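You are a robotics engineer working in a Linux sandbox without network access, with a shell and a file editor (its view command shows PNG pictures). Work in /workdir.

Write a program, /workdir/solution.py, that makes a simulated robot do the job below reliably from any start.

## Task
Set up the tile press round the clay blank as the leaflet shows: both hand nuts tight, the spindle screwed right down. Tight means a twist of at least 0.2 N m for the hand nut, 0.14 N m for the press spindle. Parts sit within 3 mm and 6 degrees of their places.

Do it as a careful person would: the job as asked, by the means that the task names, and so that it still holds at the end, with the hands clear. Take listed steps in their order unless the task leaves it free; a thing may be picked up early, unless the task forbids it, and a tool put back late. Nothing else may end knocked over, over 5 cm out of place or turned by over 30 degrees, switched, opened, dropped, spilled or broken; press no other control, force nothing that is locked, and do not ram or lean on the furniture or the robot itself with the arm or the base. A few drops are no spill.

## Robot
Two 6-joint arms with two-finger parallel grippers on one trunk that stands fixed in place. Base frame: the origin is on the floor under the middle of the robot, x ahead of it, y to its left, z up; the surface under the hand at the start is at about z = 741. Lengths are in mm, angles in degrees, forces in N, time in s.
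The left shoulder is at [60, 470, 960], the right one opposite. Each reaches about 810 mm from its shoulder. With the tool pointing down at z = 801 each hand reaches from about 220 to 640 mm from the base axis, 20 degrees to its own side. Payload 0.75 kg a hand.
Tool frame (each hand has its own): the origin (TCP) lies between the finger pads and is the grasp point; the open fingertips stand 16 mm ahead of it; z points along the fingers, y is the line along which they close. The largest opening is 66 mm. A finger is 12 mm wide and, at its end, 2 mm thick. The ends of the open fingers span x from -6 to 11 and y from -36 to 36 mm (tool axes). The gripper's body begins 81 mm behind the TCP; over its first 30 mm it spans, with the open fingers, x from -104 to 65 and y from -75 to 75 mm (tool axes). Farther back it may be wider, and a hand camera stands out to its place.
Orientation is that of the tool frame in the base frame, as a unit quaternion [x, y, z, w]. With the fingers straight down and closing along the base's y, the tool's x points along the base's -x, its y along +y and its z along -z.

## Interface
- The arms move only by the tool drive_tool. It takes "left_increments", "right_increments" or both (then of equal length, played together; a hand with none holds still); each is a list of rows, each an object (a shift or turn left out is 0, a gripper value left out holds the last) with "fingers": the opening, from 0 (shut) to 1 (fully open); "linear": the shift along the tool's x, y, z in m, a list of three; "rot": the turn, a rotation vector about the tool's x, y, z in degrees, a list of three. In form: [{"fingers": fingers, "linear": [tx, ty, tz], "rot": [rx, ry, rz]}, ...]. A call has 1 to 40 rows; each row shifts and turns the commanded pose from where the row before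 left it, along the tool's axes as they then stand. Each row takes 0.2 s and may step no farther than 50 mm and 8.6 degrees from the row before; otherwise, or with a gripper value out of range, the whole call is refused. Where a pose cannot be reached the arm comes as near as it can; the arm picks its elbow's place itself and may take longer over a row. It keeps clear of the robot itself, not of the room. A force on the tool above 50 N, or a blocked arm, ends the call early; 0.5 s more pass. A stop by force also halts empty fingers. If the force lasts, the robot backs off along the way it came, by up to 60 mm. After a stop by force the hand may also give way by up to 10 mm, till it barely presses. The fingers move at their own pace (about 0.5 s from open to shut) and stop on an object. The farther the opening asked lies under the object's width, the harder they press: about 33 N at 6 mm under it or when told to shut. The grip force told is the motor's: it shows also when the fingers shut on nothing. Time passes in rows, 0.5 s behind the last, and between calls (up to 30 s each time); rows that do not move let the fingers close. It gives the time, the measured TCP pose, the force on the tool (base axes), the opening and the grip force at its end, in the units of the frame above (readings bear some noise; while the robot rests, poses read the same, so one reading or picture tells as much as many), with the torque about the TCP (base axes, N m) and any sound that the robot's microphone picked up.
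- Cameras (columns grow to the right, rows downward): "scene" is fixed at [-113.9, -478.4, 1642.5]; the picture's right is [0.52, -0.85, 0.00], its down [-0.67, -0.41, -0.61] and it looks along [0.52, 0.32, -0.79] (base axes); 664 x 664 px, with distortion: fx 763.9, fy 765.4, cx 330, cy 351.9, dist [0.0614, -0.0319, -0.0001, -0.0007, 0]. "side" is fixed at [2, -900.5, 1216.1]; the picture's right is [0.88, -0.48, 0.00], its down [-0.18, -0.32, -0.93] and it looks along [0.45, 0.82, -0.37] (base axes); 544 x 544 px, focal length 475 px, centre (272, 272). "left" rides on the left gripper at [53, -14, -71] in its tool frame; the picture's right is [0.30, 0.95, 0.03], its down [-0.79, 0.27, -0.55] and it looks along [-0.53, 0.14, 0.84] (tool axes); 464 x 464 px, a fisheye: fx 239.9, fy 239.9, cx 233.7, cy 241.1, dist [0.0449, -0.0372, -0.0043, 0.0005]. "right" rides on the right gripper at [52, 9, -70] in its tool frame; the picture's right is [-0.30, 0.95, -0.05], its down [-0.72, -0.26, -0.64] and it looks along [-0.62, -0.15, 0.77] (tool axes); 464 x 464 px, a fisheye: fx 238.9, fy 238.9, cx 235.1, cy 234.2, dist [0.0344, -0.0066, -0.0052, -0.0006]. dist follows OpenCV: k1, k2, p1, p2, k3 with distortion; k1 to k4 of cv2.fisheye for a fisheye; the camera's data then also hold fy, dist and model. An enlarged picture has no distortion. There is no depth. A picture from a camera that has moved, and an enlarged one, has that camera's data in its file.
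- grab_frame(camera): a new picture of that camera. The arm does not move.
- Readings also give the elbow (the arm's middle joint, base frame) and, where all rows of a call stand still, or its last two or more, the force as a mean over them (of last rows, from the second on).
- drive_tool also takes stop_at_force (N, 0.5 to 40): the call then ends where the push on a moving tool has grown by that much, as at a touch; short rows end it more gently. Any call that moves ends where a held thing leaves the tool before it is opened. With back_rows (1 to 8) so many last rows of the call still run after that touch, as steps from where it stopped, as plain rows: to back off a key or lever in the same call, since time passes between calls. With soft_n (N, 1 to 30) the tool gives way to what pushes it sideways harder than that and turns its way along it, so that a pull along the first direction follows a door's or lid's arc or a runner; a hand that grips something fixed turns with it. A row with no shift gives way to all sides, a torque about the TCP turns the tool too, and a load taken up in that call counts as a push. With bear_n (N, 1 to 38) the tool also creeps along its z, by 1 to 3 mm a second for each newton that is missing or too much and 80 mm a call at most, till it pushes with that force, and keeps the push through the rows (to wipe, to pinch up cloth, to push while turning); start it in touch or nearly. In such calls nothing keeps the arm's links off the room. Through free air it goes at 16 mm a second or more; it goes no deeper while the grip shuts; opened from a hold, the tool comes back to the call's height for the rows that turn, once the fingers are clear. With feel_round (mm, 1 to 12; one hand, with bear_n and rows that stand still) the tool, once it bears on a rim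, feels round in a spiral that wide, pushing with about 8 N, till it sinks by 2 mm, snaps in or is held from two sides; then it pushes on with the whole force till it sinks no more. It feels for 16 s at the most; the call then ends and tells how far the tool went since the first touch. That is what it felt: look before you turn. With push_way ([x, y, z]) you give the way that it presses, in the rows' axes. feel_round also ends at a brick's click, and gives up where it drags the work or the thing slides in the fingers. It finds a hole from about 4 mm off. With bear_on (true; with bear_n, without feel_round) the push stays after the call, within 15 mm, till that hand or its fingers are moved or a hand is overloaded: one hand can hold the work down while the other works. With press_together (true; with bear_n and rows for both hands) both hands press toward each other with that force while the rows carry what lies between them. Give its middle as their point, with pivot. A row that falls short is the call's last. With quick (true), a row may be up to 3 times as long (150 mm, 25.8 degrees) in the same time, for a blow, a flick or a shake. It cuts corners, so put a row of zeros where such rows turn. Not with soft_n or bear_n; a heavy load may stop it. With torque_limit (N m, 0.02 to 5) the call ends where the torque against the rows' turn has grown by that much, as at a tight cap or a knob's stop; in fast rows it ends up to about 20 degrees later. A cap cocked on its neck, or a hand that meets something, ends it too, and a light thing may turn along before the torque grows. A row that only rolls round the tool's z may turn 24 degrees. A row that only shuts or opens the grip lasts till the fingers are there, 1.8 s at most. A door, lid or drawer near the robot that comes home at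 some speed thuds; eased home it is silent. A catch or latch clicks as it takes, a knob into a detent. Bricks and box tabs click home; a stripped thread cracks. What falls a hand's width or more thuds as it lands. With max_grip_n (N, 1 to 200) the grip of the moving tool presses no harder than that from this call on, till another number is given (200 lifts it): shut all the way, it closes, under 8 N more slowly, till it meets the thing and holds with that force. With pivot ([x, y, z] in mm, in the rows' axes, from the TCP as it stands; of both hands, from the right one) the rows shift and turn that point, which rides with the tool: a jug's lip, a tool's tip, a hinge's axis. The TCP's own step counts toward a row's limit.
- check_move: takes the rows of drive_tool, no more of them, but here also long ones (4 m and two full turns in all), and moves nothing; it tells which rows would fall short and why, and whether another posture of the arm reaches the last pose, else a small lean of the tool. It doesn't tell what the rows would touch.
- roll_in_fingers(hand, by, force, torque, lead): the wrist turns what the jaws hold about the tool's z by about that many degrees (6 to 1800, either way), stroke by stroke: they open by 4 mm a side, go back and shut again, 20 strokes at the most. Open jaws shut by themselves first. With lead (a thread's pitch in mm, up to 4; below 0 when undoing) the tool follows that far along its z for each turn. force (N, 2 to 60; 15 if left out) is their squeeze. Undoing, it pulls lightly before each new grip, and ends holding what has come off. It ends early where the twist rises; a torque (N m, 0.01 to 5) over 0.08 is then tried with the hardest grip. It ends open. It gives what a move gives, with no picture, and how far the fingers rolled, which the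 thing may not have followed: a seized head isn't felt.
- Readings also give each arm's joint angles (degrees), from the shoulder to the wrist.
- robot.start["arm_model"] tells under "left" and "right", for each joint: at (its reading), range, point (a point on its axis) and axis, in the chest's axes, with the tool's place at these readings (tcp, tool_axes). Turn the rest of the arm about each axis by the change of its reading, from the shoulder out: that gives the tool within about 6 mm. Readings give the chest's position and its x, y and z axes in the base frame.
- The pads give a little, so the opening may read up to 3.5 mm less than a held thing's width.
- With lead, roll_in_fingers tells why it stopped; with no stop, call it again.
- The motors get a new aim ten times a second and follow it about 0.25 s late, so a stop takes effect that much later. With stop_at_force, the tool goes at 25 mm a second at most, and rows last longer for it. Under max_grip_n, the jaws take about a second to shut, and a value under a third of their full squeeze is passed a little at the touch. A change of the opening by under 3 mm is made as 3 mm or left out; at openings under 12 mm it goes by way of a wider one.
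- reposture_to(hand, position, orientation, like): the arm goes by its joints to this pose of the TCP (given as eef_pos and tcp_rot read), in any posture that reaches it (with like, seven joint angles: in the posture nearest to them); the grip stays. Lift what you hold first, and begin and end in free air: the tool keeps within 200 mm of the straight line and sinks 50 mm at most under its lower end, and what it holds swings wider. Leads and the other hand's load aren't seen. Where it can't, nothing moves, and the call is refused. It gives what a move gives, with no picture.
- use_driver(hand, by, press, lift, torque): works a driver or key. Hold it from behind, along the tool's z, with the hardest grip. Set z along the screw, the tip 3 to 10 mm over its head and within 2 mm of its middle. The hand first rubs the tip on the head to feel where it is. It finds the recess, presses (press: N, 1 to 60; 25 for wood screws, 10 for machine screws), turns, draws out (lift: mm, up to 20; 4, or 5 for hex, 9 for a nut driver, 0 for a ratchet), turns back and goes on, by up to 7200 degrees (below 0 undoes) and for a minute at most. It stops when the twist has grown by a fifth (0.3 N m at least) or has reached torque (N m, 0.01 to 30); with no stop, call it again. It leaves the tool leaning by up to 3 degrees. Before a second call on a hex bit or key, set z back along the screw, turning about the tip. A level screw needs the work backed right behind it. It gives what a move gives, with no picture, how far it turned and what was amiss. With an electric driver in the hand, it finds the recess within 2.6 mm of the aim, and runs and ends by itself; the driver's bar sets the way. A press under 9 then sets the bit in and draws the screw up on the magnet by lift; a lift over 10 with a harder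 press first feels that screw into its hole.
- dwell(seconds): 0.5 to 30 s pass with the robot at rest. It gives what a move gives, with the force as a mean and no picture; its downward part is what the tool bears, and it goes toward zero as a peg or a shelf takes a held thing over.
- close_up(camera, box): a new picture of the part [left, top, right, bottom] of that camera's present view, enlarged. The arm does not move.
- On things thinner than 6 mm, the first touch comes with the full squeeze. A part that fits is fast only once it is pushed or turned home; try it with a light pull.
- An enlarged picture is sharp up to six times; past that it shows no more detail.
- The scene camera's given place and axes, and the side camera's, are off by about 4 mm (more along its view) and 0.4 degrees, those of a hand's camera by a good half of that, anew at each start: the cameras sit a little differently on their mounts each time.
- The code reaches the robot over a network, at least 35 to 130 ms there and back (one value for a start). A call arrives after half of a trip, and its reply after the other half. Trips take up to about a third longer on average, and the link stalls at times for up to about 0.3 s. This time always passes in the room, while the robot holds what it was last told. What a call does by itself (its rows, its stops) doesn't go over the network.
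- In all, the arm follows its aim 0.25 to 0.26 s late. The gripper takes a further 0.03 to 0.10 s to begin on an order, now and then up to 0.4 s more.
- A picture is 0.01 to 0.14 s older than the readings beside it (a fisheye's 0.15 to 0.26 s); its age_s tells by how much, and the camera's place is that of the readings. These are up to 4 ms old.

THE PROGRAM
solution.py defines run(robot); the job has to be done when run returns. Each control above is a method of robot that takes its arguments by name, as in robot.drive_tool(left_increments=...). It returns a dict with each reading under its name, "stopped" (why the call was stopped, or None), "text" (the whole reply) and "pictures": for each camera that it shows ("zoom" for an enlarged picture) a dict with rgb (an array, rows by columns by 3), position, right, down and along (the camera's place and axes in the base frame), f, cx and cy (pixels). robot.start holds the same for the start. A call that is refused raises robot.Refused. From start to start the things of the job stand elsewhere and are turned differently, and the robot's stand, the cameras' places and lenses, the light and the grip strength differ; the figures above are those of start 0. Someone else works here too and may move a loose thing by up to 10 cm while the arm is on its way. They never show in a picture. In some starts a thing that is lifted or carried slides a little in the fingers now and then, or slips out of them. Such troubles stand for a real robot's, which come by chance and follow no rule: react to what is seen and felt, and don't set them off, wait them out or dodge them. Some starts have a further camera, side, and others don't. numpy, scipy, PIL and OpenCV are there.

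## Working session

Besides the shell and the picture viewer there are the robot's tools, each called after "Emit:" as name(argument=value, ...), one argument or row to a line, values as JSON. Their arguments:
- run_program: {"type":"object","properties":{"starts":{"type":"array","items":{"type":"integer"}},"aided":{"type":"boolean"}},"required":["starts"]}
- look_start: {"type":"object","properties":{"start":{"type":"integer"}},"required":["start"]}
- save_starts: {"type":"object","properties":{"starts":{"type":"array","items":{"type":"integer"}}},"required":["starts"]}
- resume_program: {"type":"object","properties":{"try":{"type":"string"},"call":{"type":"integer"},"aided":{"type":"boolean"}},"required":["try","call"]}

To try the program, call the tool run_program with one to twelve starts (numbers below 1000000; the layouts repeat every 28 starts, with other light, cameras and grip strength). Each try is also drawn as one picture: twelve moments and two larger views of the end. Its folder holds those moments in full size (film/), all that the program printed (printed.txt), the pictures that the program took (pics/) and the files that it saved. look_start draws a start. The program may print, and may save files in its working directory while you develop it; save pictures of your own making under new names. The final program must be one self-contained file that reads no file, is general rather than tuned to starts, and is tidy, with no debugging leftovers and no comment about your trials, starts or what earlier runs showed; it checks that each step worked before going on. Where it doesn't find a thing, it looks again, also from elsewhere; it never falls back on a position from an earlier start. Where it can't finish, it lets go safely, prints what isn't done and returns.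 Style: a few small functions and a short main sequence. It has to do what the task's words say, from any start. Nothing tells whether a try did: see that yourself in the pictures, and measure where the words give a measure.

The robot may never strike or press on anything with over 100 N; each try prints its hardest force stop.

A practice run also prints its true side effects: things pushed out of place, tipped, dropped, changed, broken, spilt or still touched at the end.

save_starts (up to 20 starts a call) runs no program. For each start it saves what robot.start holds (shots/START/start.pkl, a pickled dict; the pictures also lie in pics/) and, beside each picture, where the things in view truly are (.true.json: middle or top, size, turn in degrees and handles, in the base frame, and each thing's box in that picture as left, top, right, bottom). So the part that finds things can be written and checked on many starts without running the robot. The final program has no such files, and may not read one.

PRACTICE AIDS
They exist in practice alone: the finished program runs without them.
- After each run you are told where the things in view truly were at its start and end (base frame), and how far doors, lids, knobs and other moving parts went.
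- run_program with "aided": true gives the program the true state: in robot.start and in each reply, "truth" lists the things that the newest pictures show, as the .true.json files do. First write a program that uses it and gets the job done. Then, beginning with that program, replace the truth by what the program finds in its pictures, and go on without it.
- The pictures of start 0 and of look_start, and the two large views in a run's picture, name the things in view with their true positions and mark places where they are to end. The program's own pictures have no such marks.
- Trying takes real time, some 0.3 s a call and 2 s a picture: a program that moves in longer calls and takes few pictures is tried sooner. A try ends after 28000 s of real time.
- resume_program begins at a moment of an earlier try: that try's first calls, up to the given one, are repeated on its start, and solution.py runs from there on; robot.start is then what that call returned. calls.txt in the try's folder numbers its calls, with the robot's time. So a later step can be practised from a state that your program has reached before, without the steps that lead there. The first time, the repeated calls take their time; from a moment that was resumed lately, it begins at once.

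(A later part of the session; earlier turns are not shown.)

```bash
cd /workdir && cat src/70_bench.py src/75_plan.py
```

```text
# ---------------------------------------------------------------- the workbench

# Where the left hand looks from: place, turn about the upright, lean about x and y. The right hand mirrors it.
LOOKOUTS = [(330, 300, 990, 0, 0, 0), (520, 320, 990, 40, 0, -12), (500, 200, 960, -150, 0, 0), (520, 40, 980, -70, -18, -18),
            (400, 90, 940, -90, 0, 0), (300, 40, 980, 30, -15, 12), (400, 200, 930, 100, 10, -18)]
LOOSE = ["base", "crossbar", "punch", "mould", "pin holder", "clay", "spindle holder", "die", "nut", "nut", "spindle"]
SURE = 0.38
STAND_FRONT, STAND_TOP = 180, 835


def lookouts(arm, twist=0):
    for x, y, z, yaw, roll, pitch in LOOKOUTS:
        yield pose((x, y * arm.sign, z), turn((roll * arm.sign, pitch, 0))) @ spin(yaw * arm.sign + twist) @ DOWN


def around(points, margin):
    return (points[::5, None] + box(*[(-margin, margin)] * 2, [0])).reshape(-1, 3)


def members_of(group):
    """The shapes of a group of parts, each with its pose from the leading one."""
    return [(part.shape, inv(group[0].frame) @ part.frame) for part in group]


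class Bench:
    """All that is known of the table and the things on it."""

    def __init__(self, robot):
        self.robot, self.arms = robot, [Arm(robot, side) for side in ("left", "right")]
        self.parts, self.table, self.scale, self.chance = [], NOMINAL_TABLE, 0.96, np.random.default_rng(0)
        self.area, self.clutter = np.ones(GROUND.shape[:2], bool), np.full(GROUND.shape[:2], 135, np.float32)

    def all(self, kind):
        return [part for part in self.parts if part.kind == kind]

    @property
    def base(self):
        return self.parts[0]

    def stand(self, margin):
        """A map of how high the robot's own stand rises over the table."""
        return np.float32((STAND_TOP + margin - self.table) * (GROUND[..., 0] < STAND_FRONT + margin))

    def heights(self, skip=(), below=np.inf):
        """A map of how high things stand over the table."""
        result = np.maximum(self.clutter, self.stand(0))
        for part in self.parts:
            for piece in part.shape.pieces if part not in skip else []:
                corners = apply(part.frame, piece)
                height = np.float32(corners[:, 2].max() - self.table)
                result = np.maximum(result, footprint(corners) * height * (height < below))
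        return result

    def solids(self, skip=()):
        return [solid for part in self.parts if part not in skip for solid in part.solids]

    def travel(self, arm, goal):
        """Takes the hand and its load up, across over all that is in the way, and down to the goal."""
        other = self.arms[arm is self.arms[0]]
        if norm(gap(goal, arm.rest_pose())) > 1 and norm(gap(other.rest_pose(), other.tool())[:3]) > 40:
            self.travel(other, other.rest_pose())
        points = arm.hand_points(float(arm.value("opening")))
        if arm.load:
            points = np.r_[points, apply(arm.hold, arm.load.shape.points)]
        start, goal = arm.tool(), arm.within_reach(goal)
        route, heights = arm.route(start, goal), grown(self.heights([arm.load]), 24) + self.table + 20
        levels = np.array([f[2, 3] + (heights[cells(apply(f, points))] - apply(f, points)[:, 2]).max() for f in route])
        levels[[0, -1]] = np.maximum(levels[[0, -1]], (start[2, 3], goal[2, 3]))
        steps = np.maximum(abs(np.subtract.outer(*[np.arange(len(route))] * 2)) - 1, 0)
        levels = (levels - 16 * steps).max(1)
        levels = np.minimum(np.maximum.accumulate(levels), np.maximum.accumulate(levels[::-1])[::-1])
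        route = [shift(z=z - frame[2, 3]) @ frame for z, frame in zip(levels, route)]
        arm.go(straight(start, route[0], 22) + route[1:] + straight(route[-1], goal, 18))

    def tour(self, twist=0):
        """Pictures of the whole table from both hands."""
        views = []
        for arm in self.arms:
            for frame in lookouts(arm, twist):
                if arm.leeway(frame) > 0:
                    self.travel(arm, frame)
                    views.append(arm.look())
                    arm.calibrated = arm.calibrated or calibrate_camera(arm.look(apply(arm.tool(), FINGERTIPS)))
        DEBUG.get("tour", lambda v: None)(views)  #DEV
        return views

    def survey(self):
        """Calibrates the arms and finds all things, with further tours till all are found."""
        views = []
        for twist, least in ((0, SURE), (60, 0.85 * SURE), (-60, 0.65 * SURE)):
            views += self.tour(twist)
            self.table = calibrate_arms(self.arms, views)
            top = top_view(views, self.table)
            self.area = table_area(top)
            for _ in range(2):
                self.scale, self.table = measure_scale(self.find_all(LOOSE[:2], views, 0), views)
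            found = self.find_all(LOOSE, views, least)
            if sum(part.kind != "spindle holder" for part in found) == len(LOOSE) - 1:
                return self.take_stock(found, top)
        raise Trouble("not all parts of the press were found")

    def find_all(self, kinds, views, least):
        found = []
        for kind in kinds:
            part = Part(kind, self.scale)
            part.frame, score = best_of([detect(part, rest, views, self.table, grown(self.area, 4), found) for rest in part.rests], 0.08)
            log("found", kind, score)  #DEV
            found += [part] * bool(score > least)
        return found

    def take_stock(self, found, top):
        """Notes the parts, the pins in their holder, and whatever else lies on the table."""
        self.parts = found
        holder = self.all("pin holder")[0]
        self.parts += [Part("pin", self.scale, holder.frame @ pose(self.scale * place)) for place in PINS_IN_HOLDER]
        strange = self.area & ((abs(top[..., 1:]).max(2) > 0.16) | (top[..., 0] < -1.0))
        for part in self.parts:
            strange &= ~grown(footprint(part.points), 22)
        strange = ~grown(~grown(~grown(~strange, 8), 60), 50)
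        self.clutter = np.float32(50 * strange)

    def group(self, part):
        """The parts that are fitted to a picture as one with this one, the leading one first."""
        if part is self.base or part.place is not None:
            return [self.base] + [other for other in self.parts if other.place is not None]
        rack = self.all("pin holder") + [pin for pin in self.all("pin") if "taken from" not in pin.nests]
        return rack if part in rack else [part]

    def locate(self, view, part, reach=12):
        """Brings the pose of a part on the table, and of those that go with it, up to date. Tells how sure it is."""
        group = self.group(part)
        if view.arm.load:
            view.arm.load.frame = view.tool @ view.arm.hold
        lead, members, blockers = group[0], members_of(group), self.solids(group)
        guesses = [lead.frame] + ([settle_on_table(lead, [view], lead.frame, reach, blockers)[0]] if reach else [])
        slack = (10, 10, 0.6 if view.arm.load else 3, 0.3, 0.3, 10)
        frame, score = best_of([fit([view], members, levelled(guess), slack, 2.5, blockers) for guess in guesses], 0.03)
        score *= 1.5 if lead.kind == "pin" else 1
        log("locate", part.kind, score, gap(frame, lead.frame))  #DEV
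        snap("locate " + part.kind, view, (members, frame, blockers))  #DEV
        if score > SURE:
            for other, (_, local) in zip(group, members):
                other.frame = frame @ local
        return score

    def watch_press(self, view, reach=12):
        if self.locate(view, self.base, reach) < 0.75 * SURE:
            raise Trouble("the press is not where it was", self.base)

    def overlook(self, point):
        """Two pictures of the surroundings of a point, from the nearer hand."""
        arm, views = self.arms[bool(point[1] < 0)], []
        arm.grip(WIDE_OPEN)
        for side in (-1, 1):
            axes = spin(heading(point - arm.shoulder) + 40 * side) @ spin(8, Y) @ DOWN
            self.travel(arm, pose((point[0], point[1], self.table + 200)) @ axes @ shift(45))
            views.append(arm.look())
        return views

    def seek(self, part, views, radius):
        """The likeliest pose of a part within this radius of where it was, and how sure it is."""
        others = [other for other in self.parts if other not in self.group(part)]
        allowed = self.area & (norm((GROUND - part.middle)[..., :2], axis=2) < radius)
        surface = self.table - grown(-self.heights(self.group(part), 45 if part.kind == "pin" else 65), 2)
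        if part.kind == "pin":
            return self.seek_pin(part, views, others, surface, allowed)
        found = [detect(part, rest, views, self.table, allowed, others) for rest in part.rests]
        if part is self.base:
            found += [self.weigh(part, views, found[0][0] @ twin) for twin in part.twins]
        elif max(score for _, score in found) < 1.8 * SURE:
            found += [detect(part, rest, views, self.table, allowed, others, surface) for rest in part.rests]
        found += [(nest, 0.8 * self.weigh(part, views, nest)[1]) for nest in part.nests.values()]
        log("search", part.kind, radius, np.array([(tilt(f), s) for f, s in found]).ravel())  #DEV
        return best_of(found, 0.06)

    def seek_pin(self, pin, views, others, surface, allowed):
        """The likeliest pose of a fallen pin: in a hole, on its end or lying. Places where it was missed count less."""
        frame, score = self.weigh(pin, views, standing_pin(pin, views[:2], surface))
        found = [(nest, 1.1 * self.weigh(pin, views, nest)[1]) for nest in pin.nests.values()] + [(frame, 0.85 * score)]
        found = [(frame, score * (not empty_hole(views, frame))) for frame, score in found]
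        found += lying_pins(pin, views, others, surface, allowed)
        log("search", pin.kind, len(views), np.array([(tilt(f), s) for f, s in found]).ravel())  #DEV
        return best_of([(frame, score * 0.85 ** sum(norm(apply(frame, pin.shape.middle) - place) < 10 for place in pin.misses))
                        for frame, score in found], 0)

    def weigh(self, part, views, frame):
        """Fits a part and those that go with it to the views, close to this pose."""
        near, blockers = facing(views, frame[:3, 3]), self.solids(self.group(part))
        return fit(near, members_of(self.group(part)), frame, (2, 2, 2, 0.5, 0.5, 10), 3, blockers) if near else (frame, 0.0)

    def search(self, part):
        """Finds a part again that is not where it was thought to be: first nearby, then on the whole table."""
        group, views = self.group(part), self.overlook(part.middle)
        DEBUG.get("searched", lambda *a: None)(self, part, views)  #DEV
        lead, (frame, score) = group[0], self.seek(group[0], views, 170)
        if score < 1.3 * SURE:
            views += self.tour()
            DEBUG.get("searched", lambda *a: None)(self, part, views)  #DEV
            frame, score = best_of([(frame, score), self.seek(lead, views, 2000)], 0.08)
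        if score < 0.8 * SURE:
            raise Lost(f"the {part.kind} is nowhere to be seen")
        snap("search", views[0], (lead.alone, frame, []))  #DEV
        alike = [frame @ twin for twin in lead.twins] if tilt(frame) < 6 else [frame]
        change = min(alike, key=lambda found: norm(gap(found, lead.frame)[3:])) @ inv(lead.frame)
        for other in group:
            other.frame = change @ other.frame
        if frame is lead.nests.get("taken from"):
            del lead.nests["taken from"]


# ---------------------------------------------------------------- choosing grasps

NEVER, PER_MOVE, BACK_OF_TABLE = 1e3, 0.7, 600
SPOTS = box(range(230, 580, 15), range(-330, 480, 15), [0])


def opening_for(width):
    return min(WIDE_OPEN, width + 12)


def leaning(tools):
    return np.degrees(np.arccos(np.clip(-tools[..., 2, 2], -1, 1)))


def crowding(bench, part):
    """Maps of the heights of all other things, with ever wider margins round them."""
    heights = bench.heights([part])
    return np.stack([np.maximum(grown(heights, margin), bench.stand(room)) for margin, room in ((2, 0), (4, 10), (8, 16), (12, 22))], -1)


def pose_costs(bench, arm, tools, opening, maps):
    """How awkward each of these tool poses is, from lean, reach and room round the hand; NEVER where it can't be."""
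    costs, lean = np.full(len(tools), NEVER), leaning(tools)
    use = np.flatnonzero(lean < 63)
    leeway = np.minimum(arm.leeway(tools[use]), arm.leeway(shift(z=25) @ tools[use])) if len(use) else use
    use, leeway = use[leeway > 0], leeway[leeway > 0]
    hand = np.float32(arm.hand_points(opening))
    slack = np.float32(bench.table + 0.04 * (TIP[2, 3] - hand[:, 2]) - 1)
    for first in range(0, len(use), 500):
        batch = use[first:first + 500]
        points = hand @ np.float32(tools[batch, :3, :3]).transpose(0, 2, 1) + np.float32(tools[batch, None, :3, 3])
        hits = (points[..., 2:] - slack[:, None] < maps[cells(points)]).any(1)
        costs[batch] = hits @ [NEVER, 1.0, 0.3, 0.1] + (lean[batch] / 60) ** 2
    costs[use] += np.interp(leeway, (0, 4, 22), (4, 0.4, 0))
    for barred in arm.barred:
        costs += 3 * (norm((tools - barred) * [150, 150, 150, 1], axis=(1, 2)) < 80)
    return costs


def grasp_costs(bench, part, frames):
    """For each pose of the part, each arm and each grasp, how awkward it is to take or leave it there."""
    (grasps, widths, firm), maps = part.grasps(bench.arms[0]), crowding(bench, part)
    costs = np.zeros((len(frames), 2, len(grasps)))
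    for (k, arm), width in product(enumerate(bench.arms), set(widths)):
        tools = (np.array(frames)[:, None] @ grasps[widths == width]).reshape(-1, 4, 4)
        costs[:, k, widths == width] = pose_costs(bench, arm, tools, opening_for(width), maps).reshape(len(frames), -1)
    return costs + 0.3 * ~firm


def clearance(free):
    """A map of how far each free cell is from the nearest that is not."""
    return cv2.distanceTransform(free.astype(np.uint8), cv2.DIST_L2, 5) * CELL


def free_poses(bench, part, count, rests, avoid=np.False_):
    """A spread of poses in which the part could be laid on the table, the more the nearer to the robot's middle."""
    room = clearance(~grown(~bench.area, 14) & (bench.heights([part]) == 0) & (GROUND[..., 0] < BACK_OF_TABLE) & ~avoid)
    attitudes, found = [spin(yaw) @ rest for yaw in ROUND for rest in rests], []
    for k, attitude in enumerate(attitudes):
        points = apply(attitude, part.shape.points)
        points = np.r_[points[ConvexHull(points[:, :2]).vertices], points[::10]]
        found += [(*spot[:2], k, spare) for spot, spare in zip(SPOTS, room[cells(SPOTS[:, None] + points)].min(1)) if spare > 12]
    found = np.reshape(found, (-1, 4))
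    appeal = np.minimum(found[:, 3], 35) / (1 + (found[:, 1] / 150) ** 2)
    chosen = found[np.argsort(bench.chance.exponential(size=len(found)) / appeal)[:count]]
    return [shift(x, y, bench.table) @ attitudes[int(k)] for x, y, k, _ in chosen]


def next_move(bench, part, goals, goal_costs, avoid=np.False_):
    """The first move (arm, grasp's number, pose, its number if it's a goal) on the easiest way of the part to any goal.
    The part is laid down on the way where that lets a hand take it better."""
    now = np.minimum(grasp_costs(bench, part, [part.frame]), grasp_costs(bench, part, [shift(z=3) @ part.frame]) + 5)
    frames, costs = list(goals), goal_costs
    for count in (100, 400):
        if (now + costs).min() > (1.3 if count == 100 else 4):
            stops = free_poses(bench, part, count, part.may_rest(), avoid)
            at_stops, onward = grasp_costs(bench, part, stops), goal_costs.min(0)
            for _ in range(2):
                via = at_stops + (at_stops + onward).min((1, 2), keepdims=True) + PER_MOVE * (5 if part.kind == "pin" else 1)
                onward = np.minimum(onward, via.min(0))
            frames, costs = frames + stops, np.concatenate([costs, via])
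    k, arm, grasp = np.unravel_index((now + costs).argmin(), costs.shape)
    log("plan", part.kind, (now + costs).min(), "now", now[0, arm, grasp], "direct", (now + goal_costs).min(), "arm", arm, "goal" if k < len(goals) else "via", frames[k][:3, 3],  #DEV
        "lean", leaning(part.frame @ part.known_grasps[0][grasp]), leaning(frames[k] @ part.known_grasps[0][grasp]), "w", part.known_grasps[1][grasp])  #DEV
    if (now + costs).min() >= NEVER:
        raise Trouble(f"no hand can bring the {part.kind} to its place")
    return bench.arms[arm], grasp, frames[k], k if k < len(goals) else None
```

```bash
cd /workdir && cat src/80_handle.py src/85_base.py
```

```text
# ---------------------------------------------------------------- taking and leaving things

def reach_for(bench, arm, part, grasp, opening):
    """Brings the open fingers round a part, watching it on the way."""
    arm.grip(opening)
    before = part.middle
    bench.travel(arm, shift(z=part.points[:, 2].max() - apply(part.frame @ grasp, TIP[:3, 3])[2] + 35) @ part.frame @ grasp)
    if bench.locate(arm.look(), part) < SURE or norm(part.middle - before) > 14:
        raise Trouble(f"the {part.kind} is not where it was")
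    for height, tolerance in ((part.points[:, 2].max() - apply(part.frame @ grasp, TIP[:3, 3])[2] + 8, 3.0), (0, 1.5)):
        arm.lower(shift(z=height) @ part.frame @ grasp, tolerance)
        if bench.locate(arm.look(), part, 0) < 0.75 * SURE:
            raise Trouble(f"the {part.kind} has been moved")


def pick(bench, arm, part, number):
    """Takes a part with the grasp of that number, and lifts it clear."""
    grasp, width, _ = (column[number] for column in part.grasps(arm))
    part.misses.append(part.middle)
    reach_for(bench, arm, part, grasp, opening_for(width))
    if len(bench.group(part)) > 1:
        part.nests["taken from"] = part.frame
    log("pick", part.kind, "off", gap(part.frame @ grasp, arm.tool()))  #DEV
    if np.ptp(part.points[:, 2]) < 9:
        arm.bear(2, 1.0)
    hold = inv(arm.tool()) @ part.frame
    opening = arm.grip(0, SQUEEZE.get(part.kind, 200))
    log("gripped", opening, width, arm.value("finger_force"))  #DEV
    if not -4.5 < opening - width < 3:
        raise Trouble(f"the fingers did not get hold of the {part.kind}")
    arm.load, arm.hold, part.misses = part, shift(y=-(hold @ grasp @ TIP)[1, 3]) @ hold, []
    arm.rise(32, 5)


def find_in_hand(view, part, hold):
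    """The pose of a held part and the share of its edges found. The farther it seems to have slid, the more clearly
    the picture has to say so."""
    pinch, axes, steps = view.tool @ TIP, view.tool[:3, :3], np.linspace(-7.7, 7.7, 23)
    local, shifts = inv(TIP) @ hold, box(steps, [0], steps + 3) @ axes.T
    fits = [fit([view], [(part.shape, local)], pinch, (0.7, 0.4, 0.3, 0.8, 0.5, 1.5), 1.2, axes=axes)]
    for angle in range(-16, 17, 4):
        guess = slide([view], part.shape, [pinch @ spin(cant, X) @ spin(angle, Y) @ local for cant in (0, -3, 3)], shifts)
        fits.append(fit([view], [(part.shape, local)], guess @ inv(local), (5, 0.5, 5, 2, 8, 2), 1.5, axes=axes))
    doubts = [0] + [0.05 + 0.009 * norm(gap(frame, pinch)) for frame, _ in fits[1:]]
    frame, score = fits[np.argmax([score - doubt for (_, score), doubt in zip(fits, doubts)])]
    log("hold", part.kind, fits[0][1], gap(inv(pinch) @ fits[0][0], np.eye(4)), score, gap(inv(pinch) @ frame, np.eye(4)))  #DEV
    snap("hold " + part.kind, view, ([(part.shape, local)], fits[0][0], []), *[([(part.shape, local)], frame, [])] * (frame is not fits[0][0]))  #DEV
    return frame @ local, score


def measure_hold(arm):
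    """Measures how the load sits in the fingers, and tells whether it was recognised there."""
    part = arm.load
    view = arm.look(None if np.ptp(part.shape.points) > 85 else around(apply(arm.tool() @ arm.hold, part.shape.points), 18))
    frame, score = find_in_hand(view, part, arm.hold)
    if view.opening < 3:
        raise Trouble(f"the {part.kind} has slipped out of the fingers")
    if score > 0.5 * SURE:
        arm.hold, part.frame = inv(view.tool) @ frame, frame
    return score > 0.5 * SURE


def let_go(arm, height=45):
    """Opens the fingers a little and draws them up."""
    arm.load = None
    arm.grip(float(arm.value("opening")) + 13)
    arm.rise(height)


def put(bench, arm, frame):
    """Lays the load on the table."""
    part = arm.load
    bench.travel(arm, shift(z=25) @ frame @ inv(arm.hold))
    measure_hold(arm)
    arm.lower(shift(z=9) @ frame @ inv(arm.hold), 5.0)
    arm.line(shift(z=-3) @ frame @ inv(arm.hold), 4)
    part.frame = frame
    let_go(arm)
    if bench.locate(arm.look(), part) < SURE:
        raise Trouble(f"the {part.kind} did not stay where it was laid")


def fetch(bench, part, goals, costs, avoid=np.False_):
    """Takes a part so that it can be brought to one of the goals. Gives the arm that holds it and the goal's number."""
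    for _ in range(6):
        arm, grasp, frame, goal = next_move(bench, part, goals, costs, avoid)
        pick(bench, arm, part, grasp)
        if goal is not None:
            return arm, goal
        put(bench, arm, frame)
    raise Trouble(f"the {part.kind} does not come to lie as a hand needs it")


def set_aside(bench, part, avoid):
    """Moves a part out of an area."""
    goals = free_poses(bench, part, 150, part.may_rest(), avoid)
    arm, goal = fetch(bench, part, goals, grasp_costs(bench, part, goals))
    put(bench, arm, goals[goal])


def lay_down(bench, arm):
    """Lays the load on any free spot: the way it usually lies, or else with the hand upright."""
    part = arm.load
    arm.rise(50, 5)
    for rests in (part.may_rest(), [part.lying(DOWN @ pose(axes=arm.hold[:3, :3]))]):
        frames = np.reshape(free_poses(bench, part, 400, rests), (-1, 1, 4, 4)) @ np.array(part.twins)
        tools = frames.reshape(-1, 4, 4) @ inv(arm.hold)
        costs = pose_costs(bench, arm, tools, opening_for(arm.value("opening")), crowding(bench, part))
        if costs.min(initial=NEVER) < NEVER:
            return put(bench, arm, tools[costs.argmin()] @ arm.hold)


def empty_hand(bench, arm):
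    """Lays down what the hand still holds, and draws it up clear of everything."""
    for _ in range(2):
        if arm.load:
            arm.load.frame = arm.tool() @ arm.hold
        if arm.load and arm.value("opening") > 3:
            with suppress(Trouble):
                lay_down(bench, arm)
    if arm.load or arm.tool()[2, 3] < bench.table + 190:
        let_go(arm, max(10, bench.table + 200 - arm.tool()[2, 3]))


def persist(step, bench, part, *details):
    """Does a step with a part. After any trouble it frees the hands, finds the part anew and tries again."""
    astray = []
    for _ in range(7):
        try:
            for thing in dict.fromkeys(astray):
                for arm in bench.arms:
                    empty_hand(bench, arm)
                bench.search(thing)
            return step(bench, part, *details)
        except Trouble as trouble:
            print(f"Trying again, as {trouble}.")
            log("TROUBLE", trouble)  #DEV
            DEBUG["truth"](bench, bench.arms[0], part.kind)  #DEV
            astray = [*trouble.astray, part]
    raise Lost(f"there is no end of trouble with the {part.kind}")


# ---------------------------------------------------------------- bringing the base within reach
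# Places and directions on the table are complex numbers here. Pulled by a post, the base follows like a trailer.

TRAIL, DRAG_STEP, DRAG_STEPS = 165.0, 10.0, 13
DRAG_WAYS = np.exp(1j * np.radians(ROUND))
PLATE = np.ravel(np.linspace(-100, 100, 11)[:, None] + 1j * np.linspace(-50, 50, 5))


def flat(vector):
    return complex(*vector[:2])


def spatial(places):
    return np.stack([np.real(places), np.imag(places), 0 * np.real(places)], -1)


def base_pose(bench, centre, axis):
    return shift(centre.real, centre.imag, bench.table) @ spin(np.angle(axis, deg=True))


def strain(bench, centres, axes):
    """How hard it is, with the base standing so, to reach its threads with an upright hand and to bring it the pins."""
    spots = np.multiply.outer(axes, [POSTS[0], 0, POSTS[1]]) * bench.scale + centres[..., None]
    spans = np.array([abs(spots - flat(arm.shoulder)) + [0, 8, 0] for arm in bench.arms])
    fetching = [max(abs(flat(pin.middle - arm.shoulder)) for pin in bench.all("pin")) < 660 for arm in bench.arms]
    span, pins = spans.min(0).max(-1), spans[fetching][..., 1].min(0, initial=999)
    return np.maximum(span - 500, 0) / 70 + np.clip(span - 540, 0, 20) / 30 + 10 * (span > 560) + np.clip(pins - 580, 0, 100) / 25


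def dragged(bench, centres, axes):
    """The base's centre and axis at each step of a drag in each direction, by the post that its axis points to."""
    posts, axes, steps = (centres + axes * POSTS[1] * bench.scale)[:, None], axes[:, None], []
    for _ in range(DRAG_STEPS):
        posts, axes = posts + DRAG_STEP * DRAG_WAYS, np.exp(1j * np.angle(axes * TRAIL * bench.scale + DRAG_STEP * DRAG_WAYS))
        steps.append((posts - axes * POSTS[1] * bench.scale, axes))
    return np.stack(steps, -1)


def plan_drags(bench, loose):
    """The drags, each as the base's poses on its way, that bring it within reach past the fewest loose parts."""
    room = clearance(bench.area & (bench.heights([bench.base] + loose) == 0))
    tight = np.clip(1 - room / 25, 0, 1) ** 2
    tags = sum(grown(footprint(part.points), 14).astype(np.uint8) << k for k, part in enumerate(loose))
    centres, axes = np.array([flat(bench.base.middle)]), np.array([flat(bench.base.frame[:, 0])])
    costs, met, plans, best = np.zeros(1), np.zeros(1, np.uint8), [[]], (strain(bench, centres, axes)[0], [])
    for _ in range(4):
        centres, axes, costs, met, plans = np.tile(centres, 2), np.r_[axes, -axes], np.tile(costs, 2), np.tile(met, 2), plans * 2
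        ways = dragged(bench, centres, axes)
        under = cells(spatial(np.complex64(ways[0, ..., None] + ways[1, ..., None] * PLATE * bench.scale)))
        pushed = (DRAG_WAYS / axes[:, None]).real < -0.3
        costs = (costs[:, None] + 1 + NEVER * pushed)[..., None] + np.cumsum(0.02 + tight[under].sum(-1) / 2, -1)
        met = met[:, None, None] | np.bitwise_or.accumulate(np.bitwise_or.reduce(tags[under], -1), -1)
        totals = costs + np.unpackbits(met[..., None], -1).sum(-1) + strain(bench, *ways)
        order = np.argsort(totals, None)
        coarse = np.c_[(ways[0].ravel() / 20).round(), (2 * ways[1].ravel() ** 2).round()][order]
        keep = np.unravel_index(order[np.sort(np.unique(coarse, axis=0, return_index=True)[1])[:80]], totals.shape)
        plans = [plans[i] + [np.c_[(centres[i], axes[i]), ways[:, i, j, :k + 1]].T] for i, j, k in zip(*keep)]
        centres, axes, costs, met = ways[0][keep], ways[1][keep], costs[keep], met[keep]
        best = min(best, (totals.min(), plans[0]), key=lambda found: found[0])
    log("drags", best[0], [len(way) - 1 for way in best[1]])  #DEV
    return [[base_pose(bench, *state) for state in way] for way in best[1]]


def drag_grasp(bench, post, pull):
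    """The arm and the grasp that suit best to pull the base by the post at this place."""
    grasps, widths, _ = bench.base.grasps(bench.arms[0])
    tools, maps = bench.base.frame @ grasps, crowding(bench, bench.base)
    slippery = (1 - (tools[:, :3, 1] @ unit(pull)) ** 2) * np.where(leaning(tools) < 28, 6, 1)
    stages = [shift(z=60)] + [pose(pull * share) for share in (0, 0.5, 1)]
    costs = np.array([sum(pose_costs(bench, arm, stage @ tools, opening_for(widths[0]), maps) for stage in stages) for arm in bench.arms])
    costs += slippery + NEVER * (norm((tools[:, :3, 3] - post)[:, :2], axis=1) > 40)
    arm, number = np.unravel_index(costs.argmin(), costs.shape)
    log("drag grasp", costs.min(), arm, "lean", leaning(tools[number]), "along", tools[number, :3, 1] @ unit(pull), pull)  #DEV
    if costs.min() >= NEVER:
        raise Lost("no hand can pull the base within reach")
    return bench.arms[arm], grasps[number]


def drag_base(bench, base, way):
    """Pulls the base along a way by one of its posts, unless it no longer stands where that way begins."""
    if min(norm(gap(way[0] @ twin, base.frame)) for twin in base.twins) > 15:
        return
    post, end = (apply(frame, X * POSTS[1] * bench.scale) for frame in (way[0], way[-1]))
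    pull = end - post + 3 * unit(end - post)
    arm, grasp = drag_grasp(bench, post, pull)
    reach_for(bench, arm, base, grasp, 36)
    if arm.grip(0) < 8:
        raise Trouble("the fingers did not get hold of the post")
    log("post", arm.value("opening"))  #DEV
    start = aim = arm.tool()
    with suppress(Stopped):
        for share in (0.3, 0.65, 1):
            lag = gap(aim, arm.tool())[:3] * [1, 1, 0]
            before, aim = aim, pose(pull * share + unit(lag) * min(norm(lag), 45)) @ start
            arm.follow(straight(before, aim, 4))
    log("dragged", gap(arm.tool(), start), arm.value("opening"), arm.value("ft_force"))  #DEV
    arm.line(arm.tool())
    let_go(arm, 115)
    base.frame = way[-1]
    bench.search(base)
    log("drag error", gap(base.frame, way[-1]), "turn", gap(way[-1], way[0])[5])  #DEV


def hemmed_in(bench, part, frame):
    """Whether no hand could take the part with the base standing in this pose."""
    before, bench.base.frame = bench.base.frame, frame
    cost = grasp_costs(bench, part, [part.frame]).min()
    bench.base.frame = before
    return cost > grasp_costs(bench, part, [part.frame]).min() + 1


def bring_base_within_reach(bench):
    """Drags the base to where an upright hand can turn its nuts and spindle, and first clears the way."""
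    loose = [part for part in bench.parts[1:] if part.kind in GRIPS and part.kind != "pin"]
    for _ in range(16):
        drags = plan_drags(bench, loose)
        if not drags:
            return
        swept = np.any([footprint(apply(frame, bench.base.shape.points)) for way in drags for frame in way[1:]], 0)
        blocking = [part for part in loose if grown(swept, 12)[cells(part.points)].any() or hemmed_in(bench, part, drags[-1][-1])]
        if blocking:
            persist(set_aside, bench, min(blocking, key=lambda part: grasp_costs(bench, part, [part.frame]).min()), grown(swept, 30))
        else:
            persist(drag_base, bench, bench.base, drags[0])
    raise Lost("the base does not come within reach")
```

```bash
cd /workdir && cat src/88_press.py src/90_main.py dev/hooks.py dev/x_slip.py dev/off.py dev/t_seek.py dev/sm.py dev/sub.py
```

```text
# ---------------------------------------------------------------- putting parts into the press

CLAY_DROP, AMPLE_TWIST, FULL_TWIST = 13.7, 0.34, 0.4
# A thread's pitch, the part's height once it is screwed down, and the twist in N m at which it is tight.
THREADS = {"nut": (1.25, 111.3, 0.2), "spindle": (1.5, 74.5, 0.14)}


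def seat_costs(bench, part, places, depth):
    """How awkward each grasp is at these places in the press. The camera is to see the base and the spindle's tip,
    and the elbow is to stay bent: a stretched arm jerks."""
    grasps, _, firm = part.grasps(bench.arms[0])
    tools = places[:, None] @ grasps
    outward = np.maximum(tools[:, None, :, 0, 0] * np.sign(places[0, 0, 3]), 0)
    aslant = abs(np.degrees(np.arcsin(grasps[:, 2, 0])) + 22) * (part.kind == "spindle")
    above = (bench.base.frame @ shift(z=depth + 10) @ tools).reshape(-1, 4, 4)
    elbows = np.stack([arm.solve(above)[:, 2].reshape(len(places), -1) for arm in bench.arms], 1)
    stretch = np.interp(elbows, (30, 45, 60), (3, 0.8, 0))
    return grasp_costs(bench, part, bench.base.frame @ places) + NEVER * ~firm + 0.3 * outward + 0.1 * aslant + stretch


def press_home(bench, arm, place, depth):
    """Lets the load down into its fit, and feels for that where it lands on the rim. Tells whether it went in."""
    for options in ({"seconds": depth / 13 + 1.6}, {"feel_round": 4}):
        found = arm.bear(5, **options)
        log("felt", options, gap(inv(bench.base.frame) @ arm.tool() @ arm.hold, place), arm.value("ft_force"), DEBUG["said"](arm))  #DEV
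        bench.locate(arm.look(), bench.base, 0)
        miss = gap(inv(bench.base.frame) @ arm.tool() @ arm.hold, place)
        log("seen", miss)  #DEV
        if miss[2] < min(3.5, 0.3 * depth) + 1.5 * found and norm(miss[:2]) < 5:
            return True
    return False


def insert(bench, arm, place, depth):
    """Brings the load down to its place in the press, through a fit that begins depth above it."""
    def goal(height):
        return bench.base.frame @ shift(z=height) @ place @ inv(arm.hold)

    bench.travel(arm, goal(depth + 25))
    for _ in range(4):
        if not measure_hold(arm):
            raise Trouble(f"the {arm.load.kind} has shifted in the fingers")
        bench.watch_press(arm.look())
        arm.lower(goal(depth + 6), 0.7)
        log("lined", depth, gap(inv(bench.base.frame) @ arm.tool() @ arm.hold, place), arm.value("ft_force"))  #DEV
        if arm.load.kind == "clay":
            fingertips = apply(goal(0), arm.hand_points(40))[:, 2].min()
            return arm.line(goal(bench.all("mould")[0].points[:, 2].max() + 2 - fingertips), 4)
        if press_home(bench, arm, place, depth):
            return
        arm.rise(goal(depth + 25)[2, 3] - arm.tool()[2, 3], 5)
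    raise Trouble(f"the {arm.load.kind} does not go in")


def handier_way(bench, pin):
    """The pose of a pin with that end for its top from which a hand can take it more easily."""
    ways = [pin.frame, pin.frame @ pose(2 * pin.shape.middle) @ spin(180, Y)]
    costs = grasp_costs(bench, pin, ways) + np.interp(leaning(pin.grasps(bench.arms[0])[0]), (45, 60, 65), (0, 0.5, 4))
    return ways[costs.min((1, 2)).argmin()]


def mount(bench, part, x, z, entry):
    """Puts a part in its place in the press. The fingers can't follow the clay into the mould: it slides the last bit."""
    seats = pose(bench.scale * (X * x + Z * z)) @ np.array(part.twins)
    drop = bench.scale * CLAY_DROP * (part.kind == "clay")
    places, depth = shift(z=drop) @ seats, bench.scale * (entry - z) - drop
    fell_in, goal = norm(apply(bench.base.frame @ seats[0], part.shape.middle) - part.middle) < 6, 0
    if part.kind == "pin" and tilt(part.frame) > 30:
        part.frame = handier_way(bench, part)
    if not fell_in:
        arm, goal = fetch(bench, part, bench.base.frame @ places, seat_costs(bench, part, places, depth))
        part.nests["seat"] = bench.base.frame @ seats[goal]
        insert(bench, arm, places[goal], depth)
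        let_go(arm)
    part.place, part.frame = seats[goal], bench.base.frame @ seats[goal]


def check_seat(bench, part):
    """Looks whether a part sits in its place in the press."""
    view = min(bench.arms, key=lambda arm: norm(arm.tool()[:3, 3] - part.middle)).look()
    bench.locate(view, bench.base, 6)
    frame, score = fit([view], part.alone, part.frame, (2, 2, 3, 2, 2, 10), 3, bench.solids([part]))
    log("mounted", part.kind, score, gap(frame, part.frame))  #DEV
    snap("mounted", view, (part.alone, frame, bench.solids([part])))  #DEV
    if score < 0.5 * SURE or norm(gap(frame, part.frame)[:2]) > 4:
        part.place = None
        raise Trouble(f"the {part.kind} does not sit in its place")


# ---------------------------------------------------------------- screwing

def wound_back(arm, part):
    """The upright grasp on a nut or knob that leaves the wrist the longest stroke."""
    grasp = shift(z=GRIPS[part.kind][0][1] * part.scale) @ DOWN @ shift(-0.5, 0, -TIP[2, 3])
    return min((twin @ grasp for twin in part.twins), key=lambda way: (arm.solve(part.frame @ way)[5] - LOW_STOP[5] - 8) % 360)


def take_knob(bench, arm, part):
    """Winds the wrist back and sets the open fingers round a nut or knob on its thread."""
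    grasp = wound_back(arm, part)
    arm.roll(arm.solve(part.frame @ grasp)[5] - arm.joints()[5])
    view = arm.look()
    bench.watch_press(view, 0)
    frame, score = fit([view], part.alone, part.frame, (1, 1, 1, 0.3, 0.3, 15), 3)
    log("knob", score, gap(frame, part.frame), "hand", gap(arm.tool(), frame @ grasp))  #DEV
    snap("knob", view, (part.alone, frame, []))  #DEV
    if norm(gap(frame @ grasp, arm.tool())[:3] * [1, 1, 0.7]) > 2:
        arm.lower(frame @ grasp, 1.8)


def stroke(arm):
    """Turns what is between the fingers: lightly while it runs free, then firmly and step by step, till the twist is
    full or falls off as the fingers slip. Gives the highest twist felt."""
    if arm.grip(0, 14) < 15:
        raise Trouble("the fingers hold nothing to turn")
    if arm.roll(HIGH_STOP[5] - 8 - arm.joints()[5], torque_limit=0.12):
        return 0.0
    log("stop", arm.joints()[5], arm.value("wrist_torque"), DEBUG["said"](arm))  #DEV
    arm.grip(0)
    twists = [0.0]
    while max(twists) < FULL_TWIST and len(twists) < 12 and arm.joints()[5] < HIGH_STOP[5] - 3:
        arm.roll(3)
        twists.append(arm.value("wrist_torque")[2])
        if max(twists) - twists[-1] > np.clip(AMPLE_TWIST - max(twists), 0, 0.1):
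            break
    log("twists", np.array(twists), arm.value("opening"), DEBUG["said"](arm))  #DEV
    return max(twists)


def screw(bench, part):
    """Turns a nut or the spindle down its thread till it is tight."""
    pitch, seat, tight = THREADS[part.kind]
    arm = min(bench.arms, key=lambda arm: norm(arm.shoulder - part.middle))
    opening, twist = GRIPS[part.kind][0][3] * part.scale + 15, 0.0
    arm.grip(opening)
    bench.travel(arm, shift(z=30) @ part.frame @ wound_back(arm, part))
    bench.watch_press(arm.look())
    for _ in range(12):
        take_knob(bench, arm, part)
        before, earlier = arm.joints()[5], twist
        twist = stroke(arm)
        turned, left = arm.joints()[5] - before, part.place[2, 3] - seat * part.scale
        log("stroke", turned, left, twist, arm.value("wrist_torque"), arm.value("ft_force"), arm.value("opening"))  #DEV
        part.place = shift(z=-min(pitch * turned / 360, left)) @ part.place @ spin(-turned)
        part.frame = bench.base.frame @ part.place
        arm.grip(opening)
        if left < 4 and (twist > AMPLE_TWIST or min(twist, earlier) > tight + 0.07):
            return arm.rise(35)
    raise Trouble(f"the {part.kind} does not get tight")


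# ---------------------------------------------------------------- the job

# The leaflet's steps: the part, its place along the base, its height there, and the height at which its fit begins.
STEPS = ([("pin", x, PIN_FOOT, PLATE_TOP) for x in HOLES]
         + [("die", 0, 20.8, 53.5), ("mould", 0, 30, 53.5), ("clay", 0, 34, 50), ("punch", 0, 45, 50), ("crossbar", 0, POST_TOP, STUD_TOP)]
         + [("nut", x, 119, STUD_TOP) for x in POSTS] + [("spindle", 0, 84.6, 115)])


def assemble(bench, part, *seat):
    """Does one step of the leaflet, or what is left of it."""
    if part.place is None:
        mount(bench, part, *seat)
    check_seat(bench, part)
    if part.kind in THREADS:
        screw(bench, part)


def run(robot):
    bench, steps = Bench(robot), list(STEPS)
    DEBUG.get("begin", lambda b: None)(bench)  #DEV
    try:
        bench.survey()
        DEBUG["mark"](bench, "survey")  #DEV
        bring_base_within_reach(bench)
        while steps:
            kind, *seat = steps[0]
            DEBUG["mark"](bench, f"step {len(STEPS) - len(steps)} {kind}")  #DEV
            persist(assemble, bench, next(part for part in bench.all(kind) if part.place is None), *seat)
            steps.pop(0)
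        print("The press is set up.")
    except (Trouble, Lost, robot.Refused) as trouble:
        print(f"Given up, as {trouble}. Not done: {', '.join(step[0] for step in steps)}.")
        log("GIVEN UP", __import__("traceback").format_exc())  #DEV
    for arm in sorted(bench.arms, key=lambda arm: arm.tool()[2, 3]):
        with suppress(Trouble, robot.Refused):
            empty_hand(bench, arm)
            bench.travel(arm, arm.rest_pose())

import pickle, traceback, time, os
def dev_begin(bench):
    robot=bench.robot
    LOGFILE.append(open('log.txt','w')); DEBUG['t']=lambda:max(a.reply['t'] for a in bench.arms); n=[0]; saved=[]
    def rec(v): return dict(side=v.arm.side,joints=v.joints,opening=v.opening,frame=v.frame,pic=dict(rgb=v.rgb,f=v.focal[0],fy=v.focal[1],cx=v.centre[0],cy=v.centre[1],model=None if v.fisheye is None else 'fisheye',dist=v.fisheye))
    def tour(views):
        saved.extend(rec(v) for v in views); pickle.dump(dict(start=robot.start,views=saved,brackets=[a.bracket for a in bench.arms]),open('survey.pkl','wb'))
    def snap_(tag,view,*groups):
        img=view.rgb[...,::-1].copy()
        for (members,frame,blockers),col in zip(groups,((0,255,0),(255,0,255))):
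            for k,(sh,loc) in enumerate(members):
                b=list(blockers)+[s for j,(s2,l2) in enumerate(members) if j!=k for s in placed(s2.solids,frame@l2)]
                for p in view.outline(sh,frame@loc,b)[1]: cv2.circle(img,tuple(int(v) for v in p*16),10,col,-1,cv2.LINE_AA,4)
        n[0]+=1; cv2.putText(img,f"{n[0]} {tag} t{int(DEBUG['t']())}",(4,16),0,.55,(0,255,255),1)
        cv2.imwrite(f's{n[0]:03d}.jpg',img,[cv2.IMWRITE_JPEG_QUALITY,88]); log('   snap',n[0])
        r=rec(view); r['pic']['rgb']=cv2.imencode('.jpg',view.rgb,[cv2.IMWRITE_JPEG_QUALITY,97])[1]
        with open('snaps.pkl','ab') as f: pickle.dump(dict(n=n[0],tag=tag,view=r,state=dev_state(bench)),f)
    def trace(a,rows):
        with open('trace.pkl','ab') as f: pickle.dump(dict(t=a.reply['t'],side=a.side,cmd=a.joints(a.aim),read=a.joints(),angles=a.value('joint angles'),force=a.value('ft_force'),rows=len(rows),who=[fr.name for fr in traceback.extract_stack()[-6:-2]],tip=apply(a.tool(),TIP[:3,3])),f)
    def searched(b,part,views):
        with open('searches.pkl','ab') as f: pickle.dump(dict(part=b.parts.index(part),state=dev_state(b)|dict(area=np.packbits(b.area),clutter=np.packbits(b.clutter>0)),views=[rec(v) for v in views],truth=robot.grab_frame(camera=views[0].arm.side).get('truth') if DEBUG.get('search_truth') else None),f)
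    DEBUG.update(searched=searched,tour=tour,snap=snap_,trace=trace)
def dev_state(bench):
    return dict(t=DEBUG['t'](),table=bench.table,scale=bench.scale,parts=[(p.kind,p.frame,p.place) for p in bench.parts],arms=[{k:getattr(a,k) for k in('trim','bracket','ways','aim','hold')}|{'load':bench.parts.index(a.load) if a.load else None} for a in bench.arms])
def dev_mark(bench,tag):
    log('MARK',tag)
    with open('marks.pkl','ab') as f: pickle.dump((tag,dev_state(bench)|dict(area=np.packbits(bench.area),clutter=np.packbits(bench.clutter>0))),f)
def dev_restore(bench,st):
    bench.table,bench.scale=st['table'],st['scale']; bench.parts=[]
    for k,f,pl in st['parts']: bench.parts.append(Part(k,bench.scale,f)); bench.parts[-1].place=pl
    if 'area' in st:
        un=lambda b:np.unpackbits(b)[:GROUND[...,0].size].reshape(GROUND.shape[:2])>0
        bench.area,bench.clutter=un(st['area']),np.float32(50*un(st['clutter']))
    for a,d in zip(bench.arms,st['arms']):
        a.__dict__.update(d); a.calibrated=True; a.load=None if d['load'] is None else bench.parts[d['load']]
def dev_truth(bench,arm,*names):
    if 'truth' not in bench.robot.start or not DEBUG.get('aided',1): return
    r=bench.robot.grab_frame(camera=arm.side)
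    for t in r.get('truth',[]):
        if any(n in t['name'] and 'holder' not in t['name'] for n in names): log('   TRUTH',t['name'],t['centre'],t.get('yaw'),t.get('tilt'),t.get('foot_top_z'),{k:v for k,v in t.items() if k not in('name','centre','yaw','tilt','foot_top_z','size','box')})
def load_all(path):
    out=[]
    with open(path,'rb') as f:
        try:
            while True: out.append(pickle.load(f))
        except EOFError: return out
def dev_resume(robot,survey,*states):
    now=robot.start; robot.start=pickle.load(open(f'/workdir/runs/{survey}/survey.pkl','rb'))['start']
    bench=Bench(robot); dev_begin(bench); pickle.dump(dict(start=robot.start,views=[]),open('survey.pkl','wb'))
    for a in bench.arms: a.reply=now
    for st in states: dev_restore(bench,st)
    return bench
def said(arm): return ' / '.join(l for l in arm.reply['text'].split('\n') if not l.startswith(('left_','right_','chest','t:')) and 'joints allow' not in l).replace('; the commanded pose is now the measured one','').replace('since the first touch','').replace('it sank and bears again, or is held from two sides','SANK').replace('stopped in row','row')
DEBUG['said']=said; DEBUG['truth']=dev_truth
def mark(run,tag): return [m[1] for m in load_all(f'/workdir/runs/{run}/marks.pkl') if m[0]==tag][-1]
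DEBUG['mark']=dev_mark; DEBUG['begin']=dev_begin

DEBUG['search_truth']=1
_send=Arm.send; _done=[]; _rng=[]
SLIP_KINDS=('die','mould','clay','crossbar','spindle')
def _slip_send(self,rows,aim,**options):
    if not _rng: _rng.append(np.random.default_rng(int(abs(self.aim[0,3])*1000)))
    names=[fr.name for fr in traceback.extract_stack()]
    if self.load and self.load.kind in SLIP_KINDS and self.load not in _done and 'travel' in names and 'insert' in names and len(rows)>4:
        _done.append(self.load); k=int(_rng[0].integers(2,len(rows))); op=min(1,(float(self.value('opening'))+7)/66)
        _send(self,rows[:k-1]+[dict(r,fingers=op) for r in rows[k-1:k+1]],aim,**options); self.aim=self.reading()
        _send(self,[{'fingers':0}],self.aim); log('DROPPED',self.load.kind,k,len(rows))
        raise Stopped('TEST DROP '+self.load.kind)
    return _send(self,rows,aim,**options)
Arm.send=_slip_send
import sys,glob,pickle,time,types,os
sys.path.insert(0,'/workdir/dev')
from mont import mont
from tab import things
for f in sorted(glob.glob('/workdir/src/*.py')): exec(compile(open(f).read(),f,'exec'))
np.set_printoptions(suppress=True,precision=2,linewidth=200)
SV=[1,4,5,7,9,14,18,26]
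def load_survey(s,path=None):
    d=pickle.load(open(path or f'/workdir/runs/010_start{s}/survey.pkl','rb'))
    rob=types.SimpleNamespace(start=d['start']); arms={k:Arm(rob,k) for k in('left','right')}; views=[]
    for r in d['views']:
        a=arms[r['side']]; v=View(a,r['pic']); v.joints,v.opening=r['joints'],r['opening']; v.frame=a.tool(v.joints)@a.mount; views.append(v)
    return list(arms.values()),views,d['start']
def draw(view,members,frame,img=None,col=(0,255,0),k=2,blockers=()):
    if img is None: img=cv2.resize(view.rgb[...,::-1],None,fx=k,fy=k,interpolation=cv2.INTER_CUBIC)
    for sh,loc in members:
        _,px,_,_=view.outline(sh,frame@loc,blockers)
        for p in px: cv2.circle(img,tuple(int(v) for v in ((p+.5)*k-.5)*16),14,col,-1,cv2.LINE_AA,4)
    return img
def calibrated(s,path=None):
    arms,views,st=load_survey(s,path); c=f'/tmp/cal_{(path or str(s)).replace("/","_")}.pkl'
    wide=[v for v in views if v.fisheye is not None]
    if not os.path.exists(c):
        for a in arms: calibrate_camera([v for v in views if v.arm is a and v.fisheye is None][0])
        for v in wide: v.frame=v.arm.tool(v.joints)@v.arm.mount
        tz=calibrate_arms(arms,wide); pickle.dump(([(a.trim,a.bracket) for a in arms],tz,np.median(abs(DEBUG['miss']))),open(c,'wb'))
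    cal,tz,DEBUG['med']=pickle.load(open(c,'rb'))
    for a,(t,b) in zip(arms,cal): a.trim,a.bracket=t,b
    for v in wide: v.frame=v.arm.tool(v.joints)@v.arm.mount
    return arms,wide,st,tz
ALLSV=sorted(glob.glob('/workdir/runs/*/survey.pkl'))
def startof(p): return int(p.split('start')[1].split('/')[0])
exec(open('/workdir/dev/hooks.py').read())
def show_trace(run,t0,t1):
    T=load_all(f'/workdir/runs/{run}/trace.pkl'); f=lambda v:' '.join(f'{x:5.2f}' for x in v)
    for a,b in zip(T,T[1:]):
        if t0<=b['t']<=t1: print(f"{b['t']:.0f}",[w for w in b['who'] if w not in('follow','line')][-1][:6].ljust(6),b['rows'],'dcmd',f((b['cmd']-a['cmd'])[:5]),'| lag',f((b['read']-b['cmd'])[:5]),'| dtip',' '.join(f'{x:4.1f}' for x in b['tip']-a['tip']))
def off_bench(run):
    rob=types.SimpleNamespace(start=pickle.load(open(f'/workdir/runs/{run}/survey.pkl','rb'))['start']); return Bench(rob)
def snap_view(bench,rec):
    dev_restore(bench,rec['state']); r=rec['view']; a=bench.arms[r['side']=='right']
    v=View(a,dict(r['pic'],rgb=cv2.imdecode(r['pic']['rgb'],1))); v.joints,v.opening,v.frame=r['joints'],r['opening'],r['frame']; return v
def snaps(run): return load_all(f'/workdir/runs/{run}/snaps.pkl')
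def quiet(): LOGFILE[:]=[open('/dev/null','w')]
def search_case(run,k):
    r=load_all(f'/workdir/runs/{run}/searches.pkl')[k]; b=off_bench(run); dev_restore(b,r['state']); views=[]
    for q in r['views']:
        v=View(b.arms[q['side']=='right'],q['pic']); v.joints,v.opening,v.frame=q['joints'],q['opening'],q['frame']; views.append(v)
    return b,b.parts[r['part']],views,r['truth']
def survey_views(run):
    b=off_bench(run); dev_restore(b,mark(run,'survey')); views=[]
    for r in pickle.load(open(f'/workdir/runs/{run}/survey.pkl','rb'))['views']:
        a=b.arms[r['side']=='right']; v=View(a,r['pic']); v.joints,v.opening=r['joints'],r['opening']; v.frame=a.tool(v.joints)@a.mount; views.append(v)
    return b,views
exec(open('/workdir/dev/off.py').read()); quiet()
kind=sys.argv[1]; ims=[]
for run in sys.argv[2:]:
  for path in sorted(glob.glob(f'/workdir/runs/{run}*/searches.pkl')):
    S=load_all(path); run=path.split('/')[-2]
    ks=[i for i,q in enumerate(S) if q['state']['parts'][q['part']][0]==kind]
    for k in (ks[:1] if run<'028' and kind=='pin' else ks):
        b,p,views,truth=search_case(run,k)
        if kind=='pin': p.nests={'taken from':b.all('pin holder')[0].frame@pose(b.scale*PINS_IN_HOLDER[b.all('pin').index(p)]),'seat':b.base.frame@pose(b.scale*np.array([HOLES[b.all('pin').index(p)],0,PIN_FOOT]))}
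        if kind=='pin' and k>ks[0]+3: continue
        LOGFILE[:]=[]; DEBUG['cand']=[]; f,sc=b.seek(p,views,170 if len(views)<3 else 2000)
        print(run,k,len(views),[(t['centre'],t['yaw'],t['tilt']) for t in truth or [] if kind in t['name'] and 'spind' not in t['name'] and t['tilt']>30],apply(f,p.shape.middle).round(),round(heading(f[:3,2])),round(tilt(f)),round(sc,2))
        v=facing(views,f[:3,3])[0]; im=draw(v,members_of(b.group(p)),f,k=3); c=(v.project(apply(f,p.shape.middle))[0]*3).astype(int)
        ims.append(np.pad(im,((170,170),(170,170),(0,0)))[c[1]:c[1]+340,c[0]:c[0]+340])
ims+=[ims[0]*0]*(-len(ims)%5)
cv2.imwrite('/tmp/m.png',np.vstack([np.hstack(ims[i:i+5]) for i in range(0,len(ims),5)]))
import sys,cv2
sys.path.insert(0,'/workdir/dev')
from mont import mont
# sm.py run cols crop(x0,y0,x1,y1|-) size n...
run,cols,crop,size=sys.argv[1:5]
ims=[cv2.imread(f'/workdir/runs/{run}/s{int(n):03d}.jpg') for n in sys.argv[5:]]
if crop!='-':
    a,b,c,d=map(int,crop.split(',')); ims=[i[b:d,a:c] for i in ims]
mont(ims,'/tmp/m.png',int(cols),int(size))
def sub(f,a,b):
    s=open('/workdir/'+f).read(); assert s.count(a)==1,(f,a,s.count(a)); open('/workdir/'+f,'w').write(s.replace(a,b))
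```

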